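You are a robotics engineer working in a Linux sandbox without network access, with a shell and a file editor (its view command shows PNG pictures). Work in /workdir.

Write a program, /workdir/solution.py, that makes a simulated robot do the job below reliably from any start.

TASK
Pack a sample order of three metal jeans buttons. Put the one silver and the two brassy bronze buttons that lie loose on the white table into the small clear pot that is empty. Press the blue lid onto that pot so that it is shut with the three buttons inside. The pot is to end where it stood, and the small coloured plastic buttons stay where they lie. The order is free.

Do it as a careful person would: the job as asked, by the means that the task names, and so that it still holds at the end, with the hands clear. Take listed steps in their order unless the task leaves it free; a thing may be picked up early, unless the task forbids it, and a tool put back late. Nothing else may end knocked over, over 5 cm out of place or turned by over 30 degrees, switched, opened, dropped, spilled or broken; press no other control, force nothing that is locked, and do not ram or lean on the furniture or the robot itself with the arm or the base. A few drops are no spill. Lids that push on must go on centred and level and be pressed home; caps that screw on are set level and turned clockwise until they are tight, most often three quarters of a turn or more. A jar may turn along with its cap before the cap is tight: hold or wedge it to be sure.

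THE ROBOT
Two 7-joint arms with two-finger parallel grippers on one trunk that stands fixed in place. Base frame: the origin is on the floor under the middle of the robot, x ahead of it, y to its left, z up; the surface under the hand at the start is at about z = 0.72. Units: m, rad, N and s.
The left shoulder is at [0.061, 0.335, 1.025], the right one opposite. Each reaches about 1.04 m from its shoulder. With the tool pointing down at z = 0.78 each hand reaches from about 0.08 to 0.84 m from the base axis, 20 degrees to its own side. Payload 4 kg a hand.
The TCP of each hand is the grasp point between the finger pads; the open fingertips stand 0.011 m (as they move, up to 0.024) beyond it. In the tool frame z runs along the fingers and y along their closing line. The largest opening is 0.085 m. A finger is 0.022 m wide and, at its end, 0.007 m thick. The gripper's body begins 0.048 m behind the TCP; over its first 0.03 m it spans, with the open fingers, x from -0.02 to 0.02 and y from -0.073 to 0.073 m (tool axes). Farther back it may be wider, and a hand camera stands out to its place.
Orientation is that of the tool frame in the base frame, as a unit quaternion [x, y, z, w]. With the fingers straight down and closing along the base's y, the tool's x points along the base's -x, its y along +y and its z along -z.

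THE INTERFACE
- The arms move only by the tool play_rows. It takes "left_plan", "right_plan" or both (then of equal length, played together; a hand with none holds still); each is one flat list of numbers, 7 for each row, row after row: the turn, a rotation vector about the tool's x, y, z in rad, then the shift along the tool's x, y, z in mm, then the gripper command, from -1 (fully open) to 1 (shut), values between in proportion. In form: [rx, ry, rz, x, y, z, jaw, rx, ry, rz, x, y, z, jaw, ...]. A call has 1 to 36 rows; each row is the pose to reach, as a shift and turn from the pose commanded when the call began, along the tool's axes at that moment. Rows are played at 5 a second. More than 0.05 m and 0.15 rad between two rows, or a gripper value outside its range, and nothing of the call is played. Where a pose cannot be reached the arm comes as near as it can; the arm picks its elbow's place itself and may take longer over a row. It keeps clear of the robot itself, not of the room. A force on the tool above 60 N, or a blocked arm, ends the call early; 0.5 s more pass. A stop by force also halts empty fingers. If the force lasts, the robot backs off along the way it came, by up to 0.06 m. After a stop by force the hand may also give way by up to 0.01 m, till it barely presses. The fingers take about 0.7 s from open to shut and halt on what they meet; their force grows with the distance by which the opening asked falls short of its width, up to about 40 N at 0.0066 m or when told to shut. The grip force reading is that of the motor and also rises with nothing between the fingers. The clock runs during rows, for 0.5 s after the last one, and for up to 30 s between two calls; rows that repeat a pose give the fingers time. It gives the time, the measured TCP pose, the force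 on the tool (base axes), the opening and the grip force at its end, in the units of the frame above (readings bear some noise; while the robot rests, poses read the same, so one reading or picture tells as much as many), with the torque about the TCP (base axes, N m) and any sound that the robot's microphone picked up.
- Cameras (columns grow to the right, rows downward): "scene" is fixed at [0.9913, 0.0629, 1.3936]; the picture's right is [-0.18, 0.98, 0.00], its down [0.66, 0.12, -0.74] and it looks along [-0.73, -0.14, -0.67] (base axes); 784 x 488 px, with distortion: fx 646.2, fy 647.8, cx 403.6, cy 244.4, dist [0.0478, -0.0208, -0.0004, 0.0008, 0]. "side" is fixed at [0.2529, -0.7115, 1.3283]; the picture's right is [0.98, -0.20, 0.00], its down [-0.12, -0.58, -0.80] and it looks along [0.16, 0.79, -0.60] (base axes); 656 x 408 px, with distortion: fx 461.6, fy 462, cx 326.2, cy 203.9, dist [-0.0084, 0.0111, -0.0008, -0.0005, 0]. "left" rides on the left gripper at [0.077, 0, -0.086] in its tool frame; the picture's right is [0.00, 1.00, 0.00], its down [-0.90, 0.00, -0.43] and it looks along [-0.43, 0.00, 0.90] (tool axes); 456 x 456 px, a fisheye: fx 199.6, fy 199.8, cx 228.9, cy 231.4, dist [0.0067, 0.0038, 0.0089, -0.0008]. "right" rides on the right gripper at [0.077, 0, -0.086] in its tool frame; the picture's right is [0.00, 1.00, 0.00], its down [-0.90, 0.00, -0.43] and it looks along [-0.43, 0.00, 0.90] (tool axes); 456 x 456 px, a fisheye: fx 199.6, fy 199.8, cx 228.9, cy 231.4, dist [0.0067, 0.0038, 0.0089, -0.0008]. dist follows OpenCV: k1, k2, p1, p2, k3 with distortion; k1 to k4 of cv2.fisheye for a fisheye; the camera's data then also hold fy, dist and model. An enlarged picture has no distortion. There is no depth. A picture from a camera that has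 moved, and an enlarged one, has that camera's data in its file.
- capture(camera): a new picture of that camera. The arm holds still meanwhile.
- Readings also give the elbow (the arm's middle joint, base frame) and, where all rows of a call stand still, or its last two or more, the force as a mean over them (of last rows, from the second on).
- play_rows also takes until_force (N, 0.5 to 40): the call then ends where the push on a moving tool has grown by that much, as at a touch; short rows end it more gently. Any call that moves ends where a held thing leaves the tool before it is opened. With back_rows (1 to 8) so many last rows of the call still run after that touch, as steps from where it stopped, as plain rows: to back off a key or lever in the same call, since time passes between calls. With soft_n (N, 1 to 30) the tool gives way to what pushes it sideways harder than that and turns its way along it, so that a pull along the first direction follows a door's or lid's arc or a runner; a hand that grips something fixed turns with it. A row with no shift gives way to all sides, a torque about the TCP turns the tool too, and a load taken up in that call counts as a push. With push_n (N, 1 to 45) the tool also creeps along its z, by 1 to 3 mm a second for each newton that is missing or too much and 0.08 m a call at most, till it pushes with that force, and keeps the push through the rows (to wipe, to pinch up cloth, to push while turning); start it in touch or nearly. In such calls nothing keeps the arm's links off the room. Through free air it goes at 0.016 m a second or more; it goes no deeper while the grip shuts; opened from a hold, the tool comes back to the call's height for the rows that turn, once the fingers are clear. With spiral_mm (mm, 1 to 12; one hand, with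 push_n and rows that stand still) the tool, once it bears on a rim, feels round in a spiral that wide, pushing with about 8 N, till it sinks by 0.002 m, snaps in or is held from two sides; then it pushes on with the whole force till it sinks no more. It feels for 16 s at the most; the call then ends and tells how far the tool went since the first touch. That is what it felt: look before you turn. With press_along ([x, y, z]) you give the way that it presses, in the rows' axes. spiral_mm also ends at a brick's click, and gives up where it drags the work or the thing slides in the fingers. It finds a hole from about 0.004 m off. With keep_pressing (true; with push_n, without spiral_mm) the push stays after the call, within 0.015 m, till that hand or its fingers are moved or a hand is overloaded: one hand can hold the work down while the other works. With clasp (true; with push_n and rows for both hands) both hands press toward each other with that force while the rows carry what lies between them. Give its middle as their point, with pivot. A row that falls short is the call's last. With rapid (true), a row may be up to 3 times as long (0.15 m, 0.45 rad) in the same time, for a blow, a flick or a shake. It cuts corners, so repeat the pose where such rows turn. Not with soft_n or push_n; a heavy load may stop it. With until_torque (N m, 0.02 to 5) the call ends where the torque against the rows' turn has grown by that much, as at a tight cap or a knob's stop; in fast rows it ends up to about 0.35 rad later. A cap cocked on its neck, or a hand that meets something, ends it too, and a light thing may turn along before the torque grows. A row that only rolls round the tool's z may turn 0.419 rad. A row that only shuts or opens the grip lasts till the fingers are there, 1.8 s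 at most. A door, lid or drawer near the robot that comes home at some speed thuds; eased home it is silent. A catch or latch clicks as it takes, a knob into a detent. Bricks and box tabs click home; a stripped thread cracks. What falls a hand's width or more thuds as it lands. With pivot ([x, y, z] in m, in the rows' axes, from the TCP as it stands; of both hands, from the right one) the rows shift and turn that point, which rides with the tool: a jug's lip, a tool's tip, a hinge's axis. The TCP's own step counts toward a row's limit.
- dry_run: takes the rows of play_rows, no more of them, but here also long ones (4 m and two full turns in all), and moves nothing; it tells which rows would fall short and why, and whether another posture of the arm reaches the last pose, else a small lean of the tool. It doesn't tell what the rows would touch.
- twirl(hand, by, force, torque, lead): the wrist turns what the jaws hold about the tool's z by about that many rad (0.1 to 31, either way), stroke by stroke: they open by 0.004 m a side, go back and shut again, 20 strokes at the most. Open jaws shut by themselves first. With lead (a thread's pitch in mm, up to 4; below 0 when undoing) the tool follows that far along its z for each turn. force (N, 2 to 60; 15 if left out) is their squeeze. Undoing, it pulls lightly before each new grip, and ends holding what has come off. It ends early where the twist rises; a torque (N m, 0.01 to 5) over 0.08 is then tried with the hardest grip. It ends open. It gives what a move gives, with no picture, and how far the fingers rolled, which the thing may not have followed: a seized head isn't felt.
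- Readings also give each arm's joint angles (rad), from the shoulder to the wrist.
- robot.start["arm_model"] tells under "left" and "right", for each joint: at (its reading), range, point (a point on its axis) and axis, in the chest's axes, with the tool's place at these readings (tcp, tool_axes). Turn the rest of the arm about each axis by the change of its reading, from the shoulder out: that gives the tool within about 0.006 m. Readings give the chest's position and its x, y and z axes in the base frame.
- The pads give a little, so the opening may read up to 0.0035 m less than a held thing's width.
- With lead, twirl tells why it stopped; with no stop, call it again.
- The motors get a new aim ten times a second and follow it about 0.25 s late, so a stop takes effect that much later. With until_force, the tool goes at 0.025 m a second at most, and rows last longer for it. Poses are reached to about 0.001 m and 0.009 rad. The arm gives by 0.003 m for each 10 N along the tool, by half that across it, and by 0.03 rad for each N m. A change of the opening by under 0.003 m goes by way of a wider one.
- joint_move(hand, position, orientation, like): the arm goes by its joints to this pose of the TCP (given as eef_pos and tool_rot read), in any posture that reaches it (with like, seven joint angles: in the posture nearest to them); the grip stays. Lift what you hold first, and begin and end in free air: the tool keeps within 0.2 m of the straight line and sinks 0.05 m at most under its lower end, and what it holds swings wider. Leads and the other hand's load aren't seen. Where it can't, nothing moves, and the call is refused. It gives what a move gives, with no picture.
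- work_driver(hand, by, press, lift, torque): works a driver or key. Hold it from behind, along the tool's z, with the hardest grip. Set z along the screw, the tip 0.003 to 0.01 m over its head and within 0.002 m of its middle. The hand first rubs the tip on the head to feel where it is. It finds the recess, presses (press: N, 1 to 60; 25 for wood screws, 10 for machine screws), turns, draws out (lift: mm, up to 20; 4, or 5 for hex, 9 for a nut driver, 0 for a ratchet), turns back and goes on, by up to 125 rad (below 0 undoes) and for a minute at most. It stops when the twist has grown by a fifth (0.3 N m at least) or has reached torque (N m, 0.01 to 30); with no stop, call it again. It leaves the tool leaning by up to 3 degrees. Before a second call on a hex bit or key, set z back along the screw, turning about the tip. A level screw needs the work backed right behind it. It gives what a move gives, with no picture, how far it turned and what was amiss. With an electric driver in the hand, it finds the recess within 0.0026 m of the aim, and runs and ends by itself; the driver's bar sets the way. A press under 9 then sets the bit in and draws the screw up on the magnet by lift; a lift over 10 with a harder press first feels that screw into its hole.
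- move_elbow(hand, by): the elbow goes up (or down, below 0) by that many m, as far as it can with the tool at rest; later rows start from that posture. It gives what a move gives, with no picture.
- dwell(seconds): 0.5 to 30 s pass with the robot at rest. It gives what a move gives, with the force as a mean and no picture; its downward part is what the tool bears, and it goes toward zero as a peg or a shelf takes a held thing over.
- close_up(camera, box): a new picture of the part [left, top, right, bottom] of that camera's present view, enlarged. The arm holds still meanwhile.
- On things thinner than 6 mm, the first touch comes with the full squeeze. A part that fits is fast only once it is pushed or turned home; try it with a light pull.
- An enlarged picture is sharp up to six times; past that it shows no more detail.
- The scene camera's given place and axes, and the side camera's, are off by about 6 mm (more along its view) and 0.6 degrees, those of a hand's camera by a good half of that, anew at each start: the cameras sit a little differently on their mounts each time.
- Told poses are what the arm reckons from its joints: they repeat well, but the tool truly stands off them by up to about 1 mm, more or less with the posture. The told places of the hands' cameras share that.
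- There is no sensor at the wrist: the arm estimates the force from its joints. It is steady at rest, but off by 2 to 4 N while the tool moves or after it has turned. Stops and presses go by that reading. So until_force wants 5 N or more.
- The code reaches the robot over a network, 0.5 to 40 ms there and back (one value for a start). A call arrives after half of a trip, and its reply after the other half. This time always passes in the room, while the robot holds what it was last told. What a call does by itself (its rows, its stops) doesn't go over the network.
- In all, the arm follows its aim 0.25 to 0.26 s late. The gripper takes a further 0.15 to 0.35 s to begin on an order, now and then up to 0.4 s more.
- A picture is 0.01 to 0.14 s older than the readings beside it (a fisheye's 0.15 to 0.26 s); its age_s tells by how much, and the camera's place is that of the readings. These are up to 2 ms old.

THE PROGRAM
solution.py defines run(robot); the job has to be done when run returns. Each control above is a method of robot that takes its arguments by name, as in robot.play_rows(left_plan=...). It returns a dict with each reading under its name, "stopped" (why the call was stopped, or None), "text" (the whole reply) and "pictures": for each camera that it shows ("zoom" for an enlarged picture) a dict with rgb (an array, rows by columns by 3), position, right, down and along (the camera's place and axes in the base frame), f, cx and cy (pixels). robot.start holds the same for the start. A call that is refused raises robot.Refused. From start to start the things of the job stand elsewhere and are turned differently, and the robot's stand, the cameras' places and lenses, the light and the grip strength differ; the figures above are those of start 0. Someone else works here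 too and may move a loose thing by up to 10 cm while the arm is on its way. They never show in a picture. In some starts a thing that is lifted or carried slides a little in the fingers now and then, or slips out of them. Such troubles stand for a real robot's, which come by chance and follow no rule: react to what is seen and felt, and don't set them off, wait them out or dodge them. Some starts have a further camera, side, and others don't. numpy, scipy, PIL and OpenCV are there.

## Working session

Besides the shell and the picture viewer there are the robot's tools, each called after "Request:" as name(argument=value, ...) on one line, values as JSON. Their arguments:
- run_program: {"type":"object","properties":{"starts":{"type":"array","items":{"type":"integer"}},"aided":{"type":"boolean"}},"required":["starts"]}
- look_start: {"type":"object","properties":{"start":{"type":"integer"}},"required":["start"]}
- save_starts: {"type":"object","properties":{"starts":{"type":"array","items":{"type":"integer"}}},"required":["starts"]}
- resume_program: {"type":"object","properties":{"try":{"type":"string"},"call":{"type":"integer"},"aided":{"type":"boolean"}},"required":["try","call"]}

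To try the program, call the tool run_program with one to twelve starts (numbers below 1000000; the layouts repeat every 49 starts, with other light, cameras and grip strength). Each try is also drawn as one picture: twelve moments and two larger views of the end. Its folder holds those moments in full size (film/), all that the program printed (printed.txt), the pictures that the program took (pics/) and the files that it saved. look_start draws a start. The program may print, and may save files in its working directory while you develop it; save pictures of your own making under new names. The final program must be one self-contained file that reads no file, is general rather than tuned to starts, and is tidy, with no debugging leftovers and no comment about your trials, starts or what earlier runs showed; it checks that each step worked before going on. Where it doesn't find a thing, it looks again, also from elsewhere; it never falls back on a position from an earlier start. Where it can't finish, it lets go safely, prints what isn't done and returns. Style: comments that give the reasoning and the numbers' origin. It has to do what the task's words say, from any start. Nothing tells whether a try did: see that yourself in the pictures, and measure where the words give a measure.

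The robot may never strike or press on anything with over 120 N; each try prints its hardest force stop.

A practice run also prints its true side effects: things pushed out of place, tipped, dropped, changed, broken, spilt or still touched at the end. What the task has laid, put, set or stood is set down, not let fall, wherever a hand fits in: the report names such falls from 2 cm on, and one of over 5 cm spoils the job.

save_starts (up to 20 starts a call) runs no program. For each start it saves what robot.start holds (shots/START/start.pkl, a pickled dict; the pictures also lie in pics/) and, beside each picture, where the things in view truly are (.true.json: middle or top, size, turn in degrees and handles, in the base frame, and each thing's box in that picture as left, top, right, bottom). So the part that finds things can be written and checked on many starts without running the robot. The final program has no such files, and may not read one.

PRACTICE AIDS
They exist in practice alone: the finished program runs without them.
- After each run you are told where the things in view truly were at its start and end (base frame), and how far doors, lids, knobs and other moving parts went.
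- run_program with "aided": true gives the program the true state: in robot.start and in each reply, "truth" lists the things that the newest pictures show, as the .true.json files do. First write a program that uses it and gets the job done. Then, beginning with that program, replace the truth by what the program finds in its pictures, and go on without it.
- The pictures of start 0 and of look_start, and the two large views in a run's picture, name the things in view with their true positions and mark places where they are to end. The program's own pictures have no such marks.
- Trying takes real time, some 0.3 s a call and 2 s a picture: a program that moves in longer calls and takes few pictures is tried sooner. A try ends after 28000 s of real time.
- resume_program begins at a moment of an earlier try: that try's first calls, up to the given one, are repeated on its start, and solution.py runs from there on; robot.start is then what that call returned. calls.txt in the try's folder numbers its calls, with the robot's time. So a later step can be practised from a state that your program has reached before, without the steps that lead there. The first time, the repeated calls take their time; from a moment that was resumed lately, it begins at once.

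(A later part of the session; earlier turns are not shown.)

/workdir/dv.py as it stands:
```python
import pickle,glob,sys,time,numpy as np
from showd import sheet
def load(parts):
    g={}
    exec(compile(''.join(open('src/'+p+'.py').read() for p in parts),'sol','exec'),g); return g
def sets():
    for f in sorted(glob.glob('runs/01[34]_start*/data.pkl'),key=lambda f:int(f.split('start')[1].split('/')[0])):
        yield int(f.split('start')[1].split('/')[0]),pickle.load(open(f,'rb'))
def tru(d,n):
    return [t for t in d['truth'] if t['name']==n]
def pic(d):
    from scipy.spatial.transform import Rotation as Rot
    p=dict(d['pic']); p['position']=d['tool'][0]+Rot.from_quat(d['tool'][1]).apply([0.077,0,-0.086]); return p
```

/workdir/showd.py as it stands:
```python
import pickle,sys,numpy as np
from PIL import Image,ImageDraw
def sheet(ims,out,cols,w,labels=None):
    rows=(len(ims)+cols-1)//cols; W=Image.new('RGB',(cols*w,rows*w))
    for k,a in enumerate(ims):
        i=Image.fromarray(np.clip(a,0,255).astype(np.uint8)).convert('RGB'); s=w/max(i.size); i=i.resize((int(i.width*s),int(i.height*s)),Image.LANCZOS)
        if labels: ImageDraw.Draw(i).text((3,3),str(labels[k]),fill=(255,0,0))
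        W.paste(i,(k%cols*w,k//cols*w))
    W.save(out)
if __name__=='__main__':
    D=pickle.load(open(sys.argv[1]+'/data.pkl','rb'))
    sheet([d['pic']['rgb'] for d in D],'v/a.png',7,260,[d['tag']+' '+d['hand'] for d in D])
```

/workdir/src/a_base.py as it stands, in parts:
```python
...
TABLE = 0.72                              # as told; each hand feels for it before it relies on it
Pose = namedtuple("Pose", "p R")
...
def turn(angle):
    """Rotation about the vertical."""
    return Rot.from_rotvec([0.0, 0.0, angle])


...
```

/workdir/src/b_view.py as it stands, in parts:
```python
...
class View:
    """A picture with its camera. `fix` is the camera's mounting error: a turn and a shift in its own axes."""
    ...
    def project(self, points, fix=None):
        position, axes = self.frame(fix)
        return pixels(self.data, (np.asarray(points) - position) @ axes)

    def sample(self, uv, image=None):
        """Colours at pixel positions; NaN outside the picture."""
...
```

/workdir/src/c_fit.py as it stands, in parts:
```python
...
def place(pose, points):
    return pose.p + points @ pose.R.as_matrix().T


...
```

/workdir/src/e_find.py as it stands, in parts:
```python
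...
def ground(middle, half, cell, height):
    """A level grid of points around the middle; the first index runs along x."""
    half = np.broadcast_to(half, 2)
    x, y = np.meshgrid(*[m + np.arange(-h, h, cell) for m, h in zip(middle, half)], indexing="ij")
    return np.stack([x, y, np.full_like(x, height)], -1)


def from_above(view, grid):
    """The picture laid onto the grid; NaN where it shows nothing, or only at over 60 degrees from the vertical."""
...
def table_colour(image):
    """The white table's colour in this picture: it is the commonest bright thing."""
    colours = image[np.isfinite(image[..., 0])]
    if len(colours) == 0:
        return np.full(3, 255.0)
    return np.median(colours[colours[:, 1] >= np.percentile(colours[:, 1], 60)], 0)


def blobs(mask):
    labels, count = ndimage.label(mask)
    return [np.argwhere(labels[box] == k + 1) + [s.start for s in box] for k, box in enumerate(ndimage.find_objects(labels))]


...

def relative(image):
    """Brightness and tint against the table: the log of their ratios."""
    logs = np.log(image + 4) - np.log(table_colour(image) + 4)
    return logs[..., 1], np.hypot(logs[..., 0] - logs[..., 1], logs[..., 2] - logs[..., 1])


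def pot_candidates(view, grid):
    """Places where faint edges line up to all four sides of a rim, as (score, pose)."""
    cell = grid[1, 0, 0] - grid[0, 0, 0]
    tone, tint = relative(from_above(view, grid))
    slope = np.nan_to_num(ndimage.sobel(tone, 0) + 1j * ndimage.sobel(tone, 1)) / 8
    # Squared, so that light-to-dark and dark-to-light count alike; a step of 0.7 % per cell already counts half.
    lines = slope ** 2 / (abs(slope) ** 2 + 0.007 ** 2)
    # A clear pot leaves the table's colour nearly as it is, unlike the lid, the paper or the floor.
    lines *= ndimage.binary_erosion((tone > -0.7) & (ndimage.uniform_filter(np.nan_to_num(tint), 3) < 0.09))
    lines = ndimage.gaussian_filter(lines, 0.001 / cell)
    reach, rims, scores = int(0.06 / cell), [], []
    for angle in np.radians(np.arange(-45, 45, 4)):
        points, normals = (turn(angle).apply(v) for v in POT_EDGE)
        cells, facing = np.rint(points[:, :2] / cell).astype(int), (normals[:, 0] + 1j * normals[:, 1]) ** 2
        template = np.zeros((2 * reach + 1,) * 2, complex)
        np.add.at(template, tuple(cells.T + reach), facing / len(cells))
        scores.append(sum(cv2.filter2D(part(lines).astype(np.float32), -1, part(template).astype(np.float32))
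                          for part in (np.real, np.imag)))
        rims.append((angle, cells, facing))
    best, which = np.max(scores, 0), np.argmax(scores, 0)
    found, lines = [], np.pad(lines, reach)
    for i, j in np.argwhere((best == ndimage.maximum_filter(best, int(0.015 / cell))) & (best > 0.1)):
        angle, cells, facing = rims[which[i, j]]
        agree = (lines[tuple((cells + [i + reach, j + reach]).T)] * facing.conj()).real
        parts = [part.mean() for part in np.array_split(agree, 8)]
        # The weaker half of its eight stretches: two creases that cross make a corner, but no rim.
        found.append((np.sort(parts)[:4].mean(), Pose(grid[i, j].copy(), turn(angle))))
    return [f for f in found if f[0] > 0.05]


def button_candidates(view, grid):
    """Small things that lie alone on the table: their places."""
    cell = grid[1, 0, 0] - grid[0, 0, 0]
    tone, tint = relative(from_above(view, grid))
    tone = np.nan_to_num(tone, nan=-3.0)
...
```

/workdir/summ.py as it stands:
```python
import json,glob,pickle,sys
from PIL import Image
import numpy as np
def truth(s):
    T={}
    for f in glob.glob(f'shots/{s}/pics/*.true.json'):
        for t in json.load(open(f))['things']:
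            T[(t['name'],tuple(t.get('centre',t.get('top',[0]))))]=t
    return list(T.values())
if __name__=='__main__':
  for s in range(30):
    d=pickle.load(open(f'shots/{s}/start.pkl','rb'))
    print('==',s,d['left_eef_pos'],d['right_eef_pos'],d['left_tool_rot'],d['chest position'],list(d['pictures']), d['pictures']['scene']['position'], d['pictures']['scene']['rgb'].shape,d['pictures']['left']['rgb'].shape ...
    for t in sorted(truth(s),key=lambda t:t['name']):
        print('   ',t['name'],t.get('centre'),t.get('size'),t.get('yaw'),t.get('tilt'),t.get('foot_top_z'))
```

Request:
run_program(starts=[2])

```text
start 2: the program ran to its end; ended at 31 s after 261 calls; force stops 0; side effects: none; picture: runs/015_start2/film.png
truly, at the start (base frame, m): 20 mm jeans button middle [0.429, -0.225, 0.724], turned -130.0 degrees; stock pot middle [0.487, -0.011, 0.742], turned -14.0 degrees; 17 mm bronze jeans button middle [0.211, -0.161, 0.724], turned 43.0 degrees; 17 mm bronze jeans button middle [0.299, 0.024, 0.724], turned -151.0 degrees; pot lid middle [0.52, 0.15, 0.725], turned 90.0 degrees; 13 mm shank button middle [0.7, -0.21, 0.723], turned 140.0 degrees; folded cloth middle [0.588, -0.538, 0.722], its own corners [[0.712, -0.656, 0.721], [0.712, -0.413, 0.721], [0.646, -0.412, 0.722], [0.637, -0.664, 0.721]], 61% lying open; packing slip middle [0.67, 0.145, 0.72], its own corners [[0.707, 0.093, 0.72], [0.707, 0.197, 0.72], [0.633, 0.197, 0.72], [0.633, 0.093, 0.72]], 100% lying open; marker cap middle [0.665, 0.06, 0.73], turned 80.0 degrees
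truly, at the end (base frame, m): 20 mm jeans button middle [0.429, -0.225, 0.724], turned -130.0 degrees; stock pot middle [0.487, -0.011, 0.742], turned -14.0 degrees; 17 mm bronze jeans button middle [0.211, -0.161, 0.724], turned 43.0 degrees; 17 mm bronze jeans button middle [0.299, 0.024, 0.724], turned -151.0 degrees; 13 mm shank button middle [0.7, -0.21, 0.723], turned 140.0 degrees; folded cloth middle [0.588, -0.538, 0.722], its own corners [[0.712, -0.656, 0.721], [0.712, -0.413, 0.721], [0.646, -0.412, 0.722], [0.637, -0.664, 0.721]], 61% lying open; 14 mm shank button middle [0.79, -0.354, 0.723], turned 172.0 degrees; pot lid middle [0.52, 0.15, 0.725], turned 90.0 degrees; marker cap middle [0.665, 0.06, 0.73], turned 80.0 degrees; digital scale middle [0.865, -0.2, 0.729], turned 86.0 degrees; 20 mm bronze jeans button middle [0.787, -0.036, 0.727], turned -150.0 degrees; big button tub middle [0.786, -0.58, 0.764], turned 89.0 degrees
8* 0.15* 0.13* 0.12* 0.14* 0.17* 0.21*
0.15  0.25* 0.21* 0.16* 0.13* 0.10* 0.09* 0.11* 0.15* 0.19*
z 0.86 yaw 0
0.33  0.39  0.36  0.33  0.32  0.31  0.31  0.31  0.33  0.35 
0.3  0.37  0.34  0.31  0.29  0.28  0.28  0.29  0.30  0.32 
0.27  0.35  0.31  0.29  0.27  0.26  0.25  0.26  0.28  0.30 
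0.24  0.33  0.30  0.27  0.25  0.23  0.23  0.24  0.26  0.28 
0.21  0.31  0.28  0.25  0.22* 0.21* 0.21* 0.22* 0.24  0.27 
0.18  0.30  0.26  0.23* 0.21* 0.19* 0.19* 0.20* 0.22* 0.25 
0.15  0.29  0.25  0.22* 0.19* 0.17* 0.17* 0.18* 0.21* 0.24 
(0.7435, 0, np.float64(0.27), np.float64(-0.25)) right hand would fall short: row 3 (row 3: joint 4 at its end (1 is at the shoulder); short by 0.03 m and 0.0 rad; no clear posture reaches the last pose from here; it does with the tool turned by [-0.262, 0.0, 0.0] rad about the base axes)
(0.7435, 0, np.float64(0.18), np.float64(-0.3)) right hand would fall short: row 2, 3 (row 2: joint 4 at its end (1 is at the shoulder); short by 0.068 m and 0.0 rad; no clear posture reaches the last pose from here; it does with the tool turned by [0.0, 0.524, 0.0] rad about the base axes)
(0.7435, 0.8, np.float64(0.24), np.float64(-0.3)) right hand would fall short: row 2, 3 (row 2: joint 4 at its end (1 is at the shoulder); short by 0.006 m and 0.0 rad; no clear posture reaches the last pose from here; it does with the tool turned by [0.175, 0.192, 0.0] rad about the base axes)
(0.7435, 0.8, np.float64(0.15), np.float64(-0.1)) right hand would fall short: row 3 (row 3: the arm would meet the robot's body; short by 0.012 m and 0.0 rad; no clear posture reaches the last pose from here; it does with the tool turned by [0.367, 0.384, 0.0] rad about the base axes)
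(0.7435, -0.8, np.float64(0.21), np.float64(-0.2)) right hand would fall short: row 3 (row 3: joint 4 at its end (1 is at the shoulder); short by 0.103 m and 0.0 rad; no clear posture reaches the last pose from here; it does with the tool turned by [-0.262, 0.0, 0.0] rad about the base axes)
(0.7435, -0.8, np.float64(0.15), np.float64(-0.3)) right hand would fall short: row 2, 3 (row 2: joint 4 at its end (1 is at the shoulder); short by 0.099 m and 0.0 rad; no clear posture reaches the last pose from here)
(0.86, 0, np.float64(0.15), np.float64(-0.45)) right hand would fall short: row 2, 3 (row 2: joint 4 at its end (1 is at the shoulder); short by 0.054 m and 0.0 rad; no clear posture reaches the last pose from here; it does with the tool turned by [0.262, 0.0, 0.0] rad about the base axes)
```

```bash
cd /workdir; head -25 runs/015_start2/printed.txt | cut -c1-1200; cat > t9.py <<'E'
from dv import *
g=load(['a_base','b_view','c_fit']); globals().update(g)
ims=[]
for data,p,q,o in pickle.load(open('runs/015_start2/g.pkl','rb')):
    v=View(data); T=Pose(p,Rot.from_quat(q))
    zz,yy=np.meshgrid(np.arange(0.03,-0.07,-0.0002),np.arange(-0.07,0.07,0.0002),indexing='ij')
    im=np.nan_to_num(v.sample(v.project(place(T,np.stack([zz*0+0.012,yy,zz],-1))))); im=np.clip(im*1.5,0,255).astype(np.uint8).copy()
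    for k in range(0,700,50): cv2.line(im,(k,0),(k,500),(255,0,0) if k==350 else (0,160,0),1)
    for k in range(0,500,50): cv2.line(im,(0,k+32),(700,k+32),(0,160,0),1)
    ims.append(im); print(o)
cv2.imwrite('v/a.png',cv2.resize(np.hstack(ims)[...,::-1],None,fx=.9,fy=.9))
E
python t9.py
```

```text
{'at': [-0.74543, 0.6442, -1.47655, 1.56888, 0.64228, 1.51477, 2.3925], 'range': [[-3.05433, 3.05433], [-2.19911, 2.19911], [-3.05433, 3.05433], [0.03491, 2.53073], [-3.05433, 3.05433], [-2.04204, 2.04204], [-3.05433, 3.05433]], 'point': [[0.06, -0.33, -0.1284], [0.0564, -0.334, 0.0], [0.1449, -0.4243, 0.1682], [0.2344, -0.5062, 0.3402], [0.3835, -0.3606, 0.3326], [0.4609, -0.2885, 0.3268], [0.4609, -0.2883, 0.1593]], 'axis': [[0.0, 0.0, 1.0], [0.6784, 0.7347, 0.0], [-0.4412, 0.4074, -0.7996], [-0.521, 0.6092, 0.5979], [-0.7315, -0.6797, 0.055], [-0.6807, 0.7326, -0.0002], [-0.0009, -0.0005, 1.0]], 'slides': [False, False, False, False, False, False, False], 'tcp': [0.461, -0.2882, 0.0173], 'tool_axes': [[-1.0, 0.0004, -0.0009], [0.0004, 1.0, 0.0005], [0.0009, 0.0005, -1.0]]}
z 0.7435 yaw 0
0.33  0.36  0.33  0.30  0.28  0.27  0.27  0.28  0.29  0.32 
0.3  0.34  0.30  0.28  0.26  0.24  0.24  0.25  0.27  0.29 
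0.27  0.32  0.28  0.25  0.23* 0.21* 0.21* 0.22* 0.24  0.27 
0.24  0.30  0.26  0.23* 0.20* 0.18* 0.18* 0.19* 0.21* 0.25 
0.21  0.28  0.24  0.20* 0.17* 0.16* 0.15* 0.17* 0.19* 0.22*
0.18  0.26  0.22* 0.18* 0.15* 0.13* 0.12* 0.14* 0.17* 0.21*
0.15  0.25* 0.21* 0.16* 0.13* 0.10* 0.09* 0.11* 0.15* 0.19*
z 0.7435 yaw 0.8
0.33  0.36  0.33  0.30  0.28  0.27  0.27  0.28  0.29  0.32 
0.3  0.34  0.30  0.28  0.26  0.24  0.24  0.25  0.27  0.29 
0.27  0.32  0.28  0.25  0.23* 0.21* 0.21* 0.22* 0.24  0.27 
0.24  0.30  0.26  0.23* 0.20* 0.18* 0.18* 0.19* 0.21* 0.25 
0.21  0.28  0.24  0.20* 0.17* 0.16* 0.15* 0.17* 0.19* 0.22*
0.18  0.26* 0.22* 0.18* 0.15* 0.13* 0.12* 0.14* 0.17* 0.21*
0.15  0.25* 0.21* 0.16* 0.13* 0.10* 0.09* 0.11* 0.15* 0.19*
z 0.7435 yaw -0.8
0.33  0.36  0.33  0.30  0.28  0.27  0.27  0.28  0.29  0.32 
0.3  0.34  0.30  0.28  0.26  0.24  0.24  0.25  0.27  0.29 
0.27  0.32  0.28  0.25  0.23* 0.21* 0.21* 0.22* 0.24  0.27 
0.24  0.30  0.26  0.23* 0.20* 0.18* 0.18* 0.19* 0.21* 0.25 
0.21  0.28  0.24* 0.20* 0.17* 0.16* 0.15* 0.17* 0.19* 0.22*
0.18  0.26* 0.22* 0.18* 0.15* 0.13* 0.12* 0.14* 0.17* 0.21*
0.15  0.25* 0.21* 0.16* 0.13* 0.10* 0.09* 0.11* 0.15* 0.19*
0.0
0.02
0.0348
```

View /workdir/v/a.png

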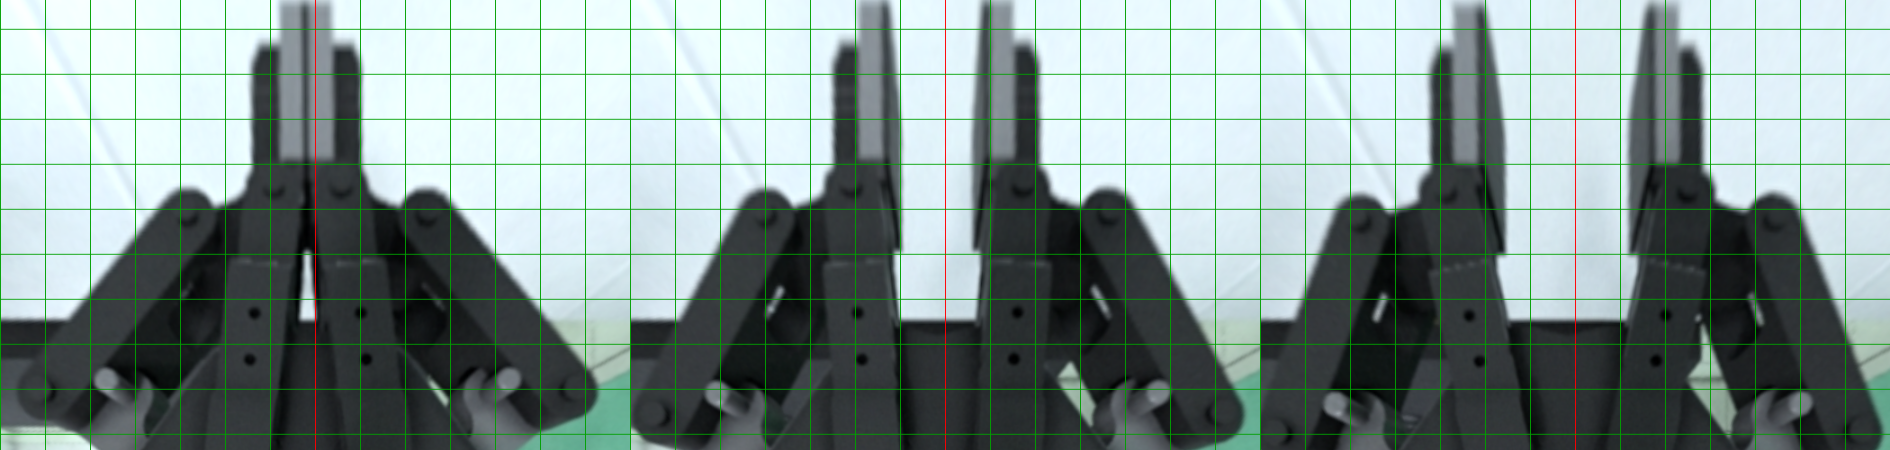

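```bash
cd /workdir
python - <<'E'
s=open('src/e_find.py').read()
a=s.index('def relative(image)'); b=s.index('def pot_candidates')
s=s[:a]+'''def relative(image):
    """Against the table's colour, as logs of ratios: brightness, and tint (real part red, imaginary part blue)."""
    red, green, blue = np.moveaxis(np.log(image + 4) - np.log(table_colour(image) + 4), -1, 0)
    return green, red - green + 1j * (blue - green)


def edge_field(tone, faint):
    """Edges as complex numbers, squared so that light-to-dark and dark-to-light count alike.

    A step of `faint` per cell counts half, and none counts more than 1."""
    slope = np.nan_to_num(ndimage.sobel(tone, 0) + 1j * ndimage.sobel(tone, 1)) / 8
    return slope ** 2 / (abs(slope) ** 2 + faint ** 2)


def match(field, cells, normals):
    """For each place, how well the edges follow an outline that is centred there: 1 at best."""
    reach = abs(cells).max()
    template = np.zeros((2 * reach + 1,) * 2, complex)
    np.add.at(template, tuple(cells.T + reach), normals ** 2 / len(cells))
    return sum(cv2.filter2D(part(field).astype(np.float32), -1, part(template).astype(np.float32),
                            borderType=cv2.BORDER_CONSTANT) for part in (np.real, np.imag))


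def pot_candidates(view, grid):
    """Places where faint edges line up to all four sides of a rim, as (score, pose)."""
    cell = grid[1, 0, 0] - grid[0, 0, 0]
    tone, tint = relative(from_above(view, grid))
    # A clear pot leaves the table's colour nearly as it is, unlike the lid, the paper or the floor.
    clear = ndimage.binary_erosion((tone > -0.7) & (ndimage.uniform_filter(np.nan_to_num(abs(tint)), 3) < 0.09))
    field = ndimage.gaussian_filter(edge_field(tone, 0.007) * clear, 0.001 / cell)
    angles, rims = np.radians(np.arange(-45, 45, 4)), []
    for angle in angles:
        points, normals = (turn(angle).apply(v) for v in POT_EDGE)
        rims.append((np.rint(points[:, :2] / cell).astype(int), normals[:, 0] + 1j * normals[:, 1]))
    scores = [match(field, *rim) for rim in rims]
    best, which = np.max(scores, 0), np.argmax(scores, 0)
    found = []
    for i, j in np.argwhere((best == ndimage.maximum_filter(best, int(0.015 / cell))) & (best > 0.1)):
        cells, normals = rims[which[i, j]]
        agree = (ndimage.map_coordinates(field, (cells + [i, j]).T, order=0) / normals ** 2).real
        # The weaker half of its eight stretches: two creases that cross make a corner, but no rim.
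        score = np.sort([part.mean() for part in np.array_split(agree, 8)])[:4].mean()
        found.append((score, Pose(grid[i, j].copy(), turn(angles[which[i, j]]))))
    return sorted([f for f in found if f[0] > 0.1], key=lambda f: -f[0])


def spots(tone, cell):
    """Where the picture is darker than the table would be there without anything under 0.03 m, and that table."""
    tone = np.nan_to_num(tone, nan=-3.0)
    # A median keeps the edges of shadows and of big things.
    around = cv2.medianBlur(np.clip(tone * 64 + 200, 0, 255).astype(np.uint8), int(0.04 / cell) | 1) / 64 - 200 / 64
    return ndimage.binary_closing((tone - around < -0.2) & (around > -0.9), iterations=round(0.003 / cell)), around


def button_candidates(view, grid):
    """Small things that lie alone on the table, as (weight, pose)."""
    cell = grid[1, 0, 0] - grid[0, 0, 0]
    tone, tint = relative(from_above(view, grid))
    mask, around = spots(tone, cell)
    ring = np.exp(2j * np.pi * np.arange(24) / 24)
    found = []
    for cells in blobs(mask):
        middle, radius = cv2.minEnclosingCircle(cells.astype(np.float32))
        if not 0.005 < radius * cell < 0.019 or len(cells) < 0.25 * np.pi * radius ** 2:
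            continue
        at = np.array([ring.real, ring.imag]) * (radius + 0.005 / cell) + np.array(middle)[:, None]
        free = np.mean((ndimage.map_coordinates(tone, at, order=0, cval=-3) > around[tuple(cells[0])] - 0.25)
                       & (ndimage.map_coordinates(abs(tint), at, order=0) < 0.1))
        # Less free table around it: a button at the table's edge, but more often the corner of something big.
        weight = 1.0 if free > 0.8 else 0.3 if free > 0.55 else 0.0
        # Plastic is green or magenta, and print is smaller and paler than a button: they go to the end of the queue.
        if metal(np.nanmedian(tint.real[tuple(cells.T)]) + 1j * np.nanmedian(tint.imag[tuple(cells.T)]), 0.08) is None:
            weight *= 0.1
        if len(cells) * cell ** 2 < 0.00014:
            weight *= 0.4
        found.append((weight, Pose(np.r_[grid[0, 0, :2] + np.array(middle) * cell, TABLE], turn(0))))
    return [f for f in found if f[0] > 0]


def metal(tint, slack=0.0):
    """Silver mirrors the grey room. Bronze lacks blue and has a little more red than green."""
    if abs(tint) < 0.16 + slack:
        return "silver"
    if tint.imag < -0.2 + slack and -0.05 - slack < tint.real < -0.7 * tint.imag + slack:
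        return "bronze"
    return None


Button = namedtuple("Button", "p kind")


def button_in(view, near):
    """The jeans button that a close view shows within 0.015 m of a place, or None."""
    cell = 0.0004
    grid = ground(near[:2], 0.03, cell, TABLE + 0.002)          # the height of the cap's edge
    tone, tint = relative(from_above(view, grid))
    field = ndimage.gaussian_filter(edge_field(ndimage.gaussian_filter(np.nan_to_num(tone), 0.7), 0.03), 0.5)
    ring = np.exp(2j * np.pi * np.arange(120) / 120)
    radii = np.arange(0.006, 0.0112, 0.0004)
    scores = np.array([match(field, np.rint(np.column_stack([ring.real, ring.imag]) * r / cell).astype(int), ring) for r in radii])
    k, i, j = np.unravel_index(np.argmax(scores), scores.shape)
    disc = np.linalg.norm(grid - grid[i, j], axis=-1) < 0.006
    t=np.nanmedian(tint.real[disc]) + 1j * np.nanmedian(tint.imag[disc])
    return grid[i,j],radii[k],scores[k,i,j],t,np.nanmedian(tone[disc]),np.nanstd(tone[disc]),metal(t),scores[:,i-2:i+3,j-2:j+3].max((1,2))
'''
open('src/e_find.py','w').write(s)
E
cat > t8.py <<'E'
from dv import *
from summ import truth
g=load(['a_base','b_view','c_fit','d_pot','e_find']); globals().update(g)
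np.set_printoptions(linewidth=200,suppress=True,precision=1)
C=pickle.load(open('cal.pkl','rb')); seen=set()
for s,D in sets():
    for d in D:
        if d['tag'] in('button','pot','sorting'):
            v=View(pic(d),C[s,d['hand']][0])
            for b in d['truth']:
              if 'button' in b['name'] and 'tub' not in b['name'] and abs(v.project(np.array([b['centre']]))-228).max()<200 and (d['tag']=='button' or (s,b['name']) not in seen):
                seen.add((s,b['name']))
                p,r,sc,t,tone,sd,m,prof=button_in(v,np.array(b['centre']))
                print(s,b['name'][:12],(p-b['centre'])[:2]*1000,f'r {r*1000:.1f} sc {sc:.2f} tint {t:.2f} tone {tone:.2f} {sd:.2f}',m,''.join(str(int(max(0,x)*10)) for x in prof))
E
python t8.py | sort -k2,4 -s
```

```text
5 13 mm shank  [ 1.6 -1.2] r 6.0 sc 0.98 tint 1.19+0.68j tone -1.53 0.31 None 9997643211100
20 13 mm shank  [0.  0.4] r 6.0 sc 0.98 tint 1.11+0.61j tone -1.46 0.27 None 9986542111000
21 13 mm shank  [-0.4  0.4] r 6.0 sc 0.98 tint 1.08+0.59j tone -1.48 0.27 None 9996532110000
24 13 mm shank  [ 0.8 -0.4] r 6.0 sc 0.98 tint 1.08+0.59j tone -1.46 0.28 None 9997542111000
26 13 mm shank  [ 0.4 -1.2] r 6.0 sc 0.94 tint 1.04+0.56j tone -1.42 0.34 None 9887542111000
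11 14 mm shank  [-0.8 -1.2] r 7.2 sc 0.88 tint -1.20-0.19j tone -0.46 0.07 None 7788643111000
21 14 mm shank  [ 4.  -1.6] r 7.2 sc 0.87 tint -1.18-0.19j tone -0.47 0.06 None 6678744211100
26 14 mm shank  [ 1.2 -2.4] r 6.8 sc 0.84 tint -1.16-0.18j tone -0.46 0.05 None 7688643210000
1 17 mm bronze [ 0.  -0.8] r 8.4 sc 0.98 tint 0.13-0.45j tone -1.27 0.31 bronze 4678899997654
1 17 mm bronze [ 1.6 -0.8] r 8.4 sc 0.97 tint 0.11-0.37j tone -1.09 0.30 bronze 4566899987543
2 17 mm bronze [ 0.8 -1.2] r 8.4 sc 0.98 tint 0.14-0.50j tone -1.25 0.38 bronze 4667899987643
3 17 mm bronze [0. 0.] r 8.4 sc 0.98 tint 0.11-0.48j tone -1.38 0.34 bronze 4788899987654
3 17 mm bronze [ 0.  -0.4] r 8.4 sc 0.98 tint 0.12-0.47j tone -1.24 0.33 bronze 4677899987654
5 17 mm bronze [0. 0.] r 8.4 sc 0.98 tint 0.12-0.48j tone -1.36 0.34 bronze 5788899987654
5 17 mm bronze [0.8 0.4] r 8.4 sc 0.97 tint 0.13-0.46j tone -1.28 0.31 bronze 3466799987543
9 17 mm bronze [-0.4  0.4] r 8.4 sc 0.97 tint 0.14-0.46j tone -1.21 0.37 bronze 4568899987554
9 17 mm bronze [0.8 0. ] r 8.4 sc 0.97 tint 0.12-0.44j tone -1.23 0.34 bronze 3557899987643
11 17 mm bronze [-0.4  0. ] r 8.4 sc 0.97 tint 0.12-0.49j tone -1.46 0.33 bronze 4457899997653
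11 17 mm bronze [1.6 0. ] r 8.4 sc 0.97 tint 0.14-0.44j tone -1.09 0.31 bronze 4556799997542
15 17 mm bronze [0. 0.] r 8.4 sc 0.98 tint 0.14-0.48j tone -1.19 0.33 bronze 5778899997654
15 17 mm bronze [1.6 0.4] r 8.4 sc 0.97 tint 0.13-0.47j tone -1.26 0.32 bronze 3456799997543
17 17 mm bronze [ 0.4 -0.8] r 8.4 sc 0.98 tint 0.12-0.44j tone -1.19 0.34 bronze 4778899987654
17 17 mm bronze [ 0.  -0.4] r 8.4 sc 0.98 tint 0.12-0.44j tone -1.22 0.33 bronze 4778899987654
20 17 mm bronze [0. 0.] r 8.4 sc 0.98 tint 0.14-0.49j tone -1.23 0.36 bronze 5778899987643
20 17 mm bronze [0.  0.8] r 8.4 sc 0.97 tint 0.14-0.43j tone -1.10 0.32 bronze 4566799997543
21 17 mm bronze [0. 0.] r 8.4 sc 0.98 tint 0.13-0.47j tone -1.28 0.33 bronze 4688899987654
21 17 mm bronze [0.4 0. ] r 8.4 sc 0.97 tint 0.11-0.48j tone -1.39 0.33 bronze 4567899997654
24 17 mm bronze [ 0.8 -0.8] r 8.4 sc 0.98 tint 0.13-0.48j tone -1.29 0.35 bronze 5788899987654
24 17 mm bronze [ 0.4 -0.4] r 8.4 sc 0.98 tint 0.14-0.49j tone -1.26 0.35 bronze 4788899997654
1 20 mm bronze [ 0.4 -0.8] r 9.6 sc 0.95 tint 0.13-0.40j tone -0.98 0.26 bronze 3455666789986
2 20 mm bronze [0. 0.] r 10.0 sc 0.95 tint 0.14-0.42j tone -1.00 0.29 bronze 4345556678975
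3 20 mm bronze [0. 0.] r 9.6 sc 0.94 tint 0.13-0.40j tone -1.00 0.24 bronze 2455566889986
5 20 mm bronze [-0.4  0. ] r 10.0 sc 0.96 tint 0.14-0.41j tone -0.99 0.30 bronze 3456767789985
9 20 mm bronze [-0.4  0.8] r 9.6 sc 0.95 tint 0.13-0.40j tone -0.98 0.22 bronze 2345566889986
11 20 mm bronze [ 16.4 -11.6] r 10.0 sc 0.95 tint 0.13-0.42j tone -1.10 0.32 bronze 5455676788975
15 20 mm bronze [-0.8  0. ] r 9.6 sc 0.96 tint 0.14-0.42j tone -0.96 0.24 bronze 3345667889986
17 20 mm bronze [ 0.  -0.4] r 10.0 sc 0.96 tint 0.13-0.40j tone -0.99 0.28 bronze 3556667789975
20 20 mm bronze [-0.4  0.4] r 10.0 sc 0.96 tint 0.14-0.42j tone -1.02 0.26 bronze 3356666789985
21 20 mm bronze [ 1.2 -1.2] r 10.0 sc 0.96 tint 0.13-0.41j tone -1.00 0.25 bronze 4345656779985
24 20 mm bronze [ 0.4 -0.8] r 9.6 sc 0.96 tint 0.13-0.41j tone -0.97 0.24 bronze 4345666889986
26 20 mm bronze [-0.4 -1.2] r 9.6 sc 0.96 tint 0.13-0.41j tone -1.03 0.23 bronze 3345667889985
1 20 mm jeans  [1.6 0. ] r 9.2 sc 0.93 tint -0.00-0.09j tone -0.65 0.38 silver 0134788898887
2 20 mm jeans  [1.2 0. ] r 9.2 sc 0.90 tint 0.00-0.08j tone -0.79 0.37 silver 1124677899887
3 20 mm jeans  [ 1.6 -0.4] r 10.4 sc 0.90 tint 0.01-0.08j tone -0.74 0.35 silver 2334466788897
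5 20 mm jeans  [0.8 0.8] r 9.2 sc 0.92 tint -0.01-0.10j tone -0.80 0.40 silver 1234688898887
9 20 mm jeans  [-0.4  0.8] r 9.2 sc 0.92 tint 0.01-0.08j tone -0.55 0.40 silver 0124688899887
11 20 mm jeans  [ 2.  -0.4] r 10.0 sc 0.91 tint 0.01-0.08j tone -0.71 0.33 silver 2344567788987
15 20 mm jeans  [ 2.  -0.4] r 10.0 sc 0.88 tint 0.02-0.09j tone -0.69 0.33 silver 1334657788887
20 20 mm jeans  [-0.4  0.4] r 9.2 sc 0.93 tint 0.00-0.09j tone -0.57 0.44 silver 0224798899887
21 20 mm jeans  [-0.4  0.4] r 9.6 sc 0.84 tint 0.01-0.08j tone -0.71 0.32 silver 0113667788887
24 20 mm jeans  [1.2 0. ] r 9.6 sc 0.86 tint 0.01-0.08j tone -0.68 0.32 silver 0124567788887
26 20 mm jeans  [ 1.2 -0.8] r 10.4 sc 0.89 tint 0.02-0.09j tone -0.74 0.33 silver 2334457788887
```

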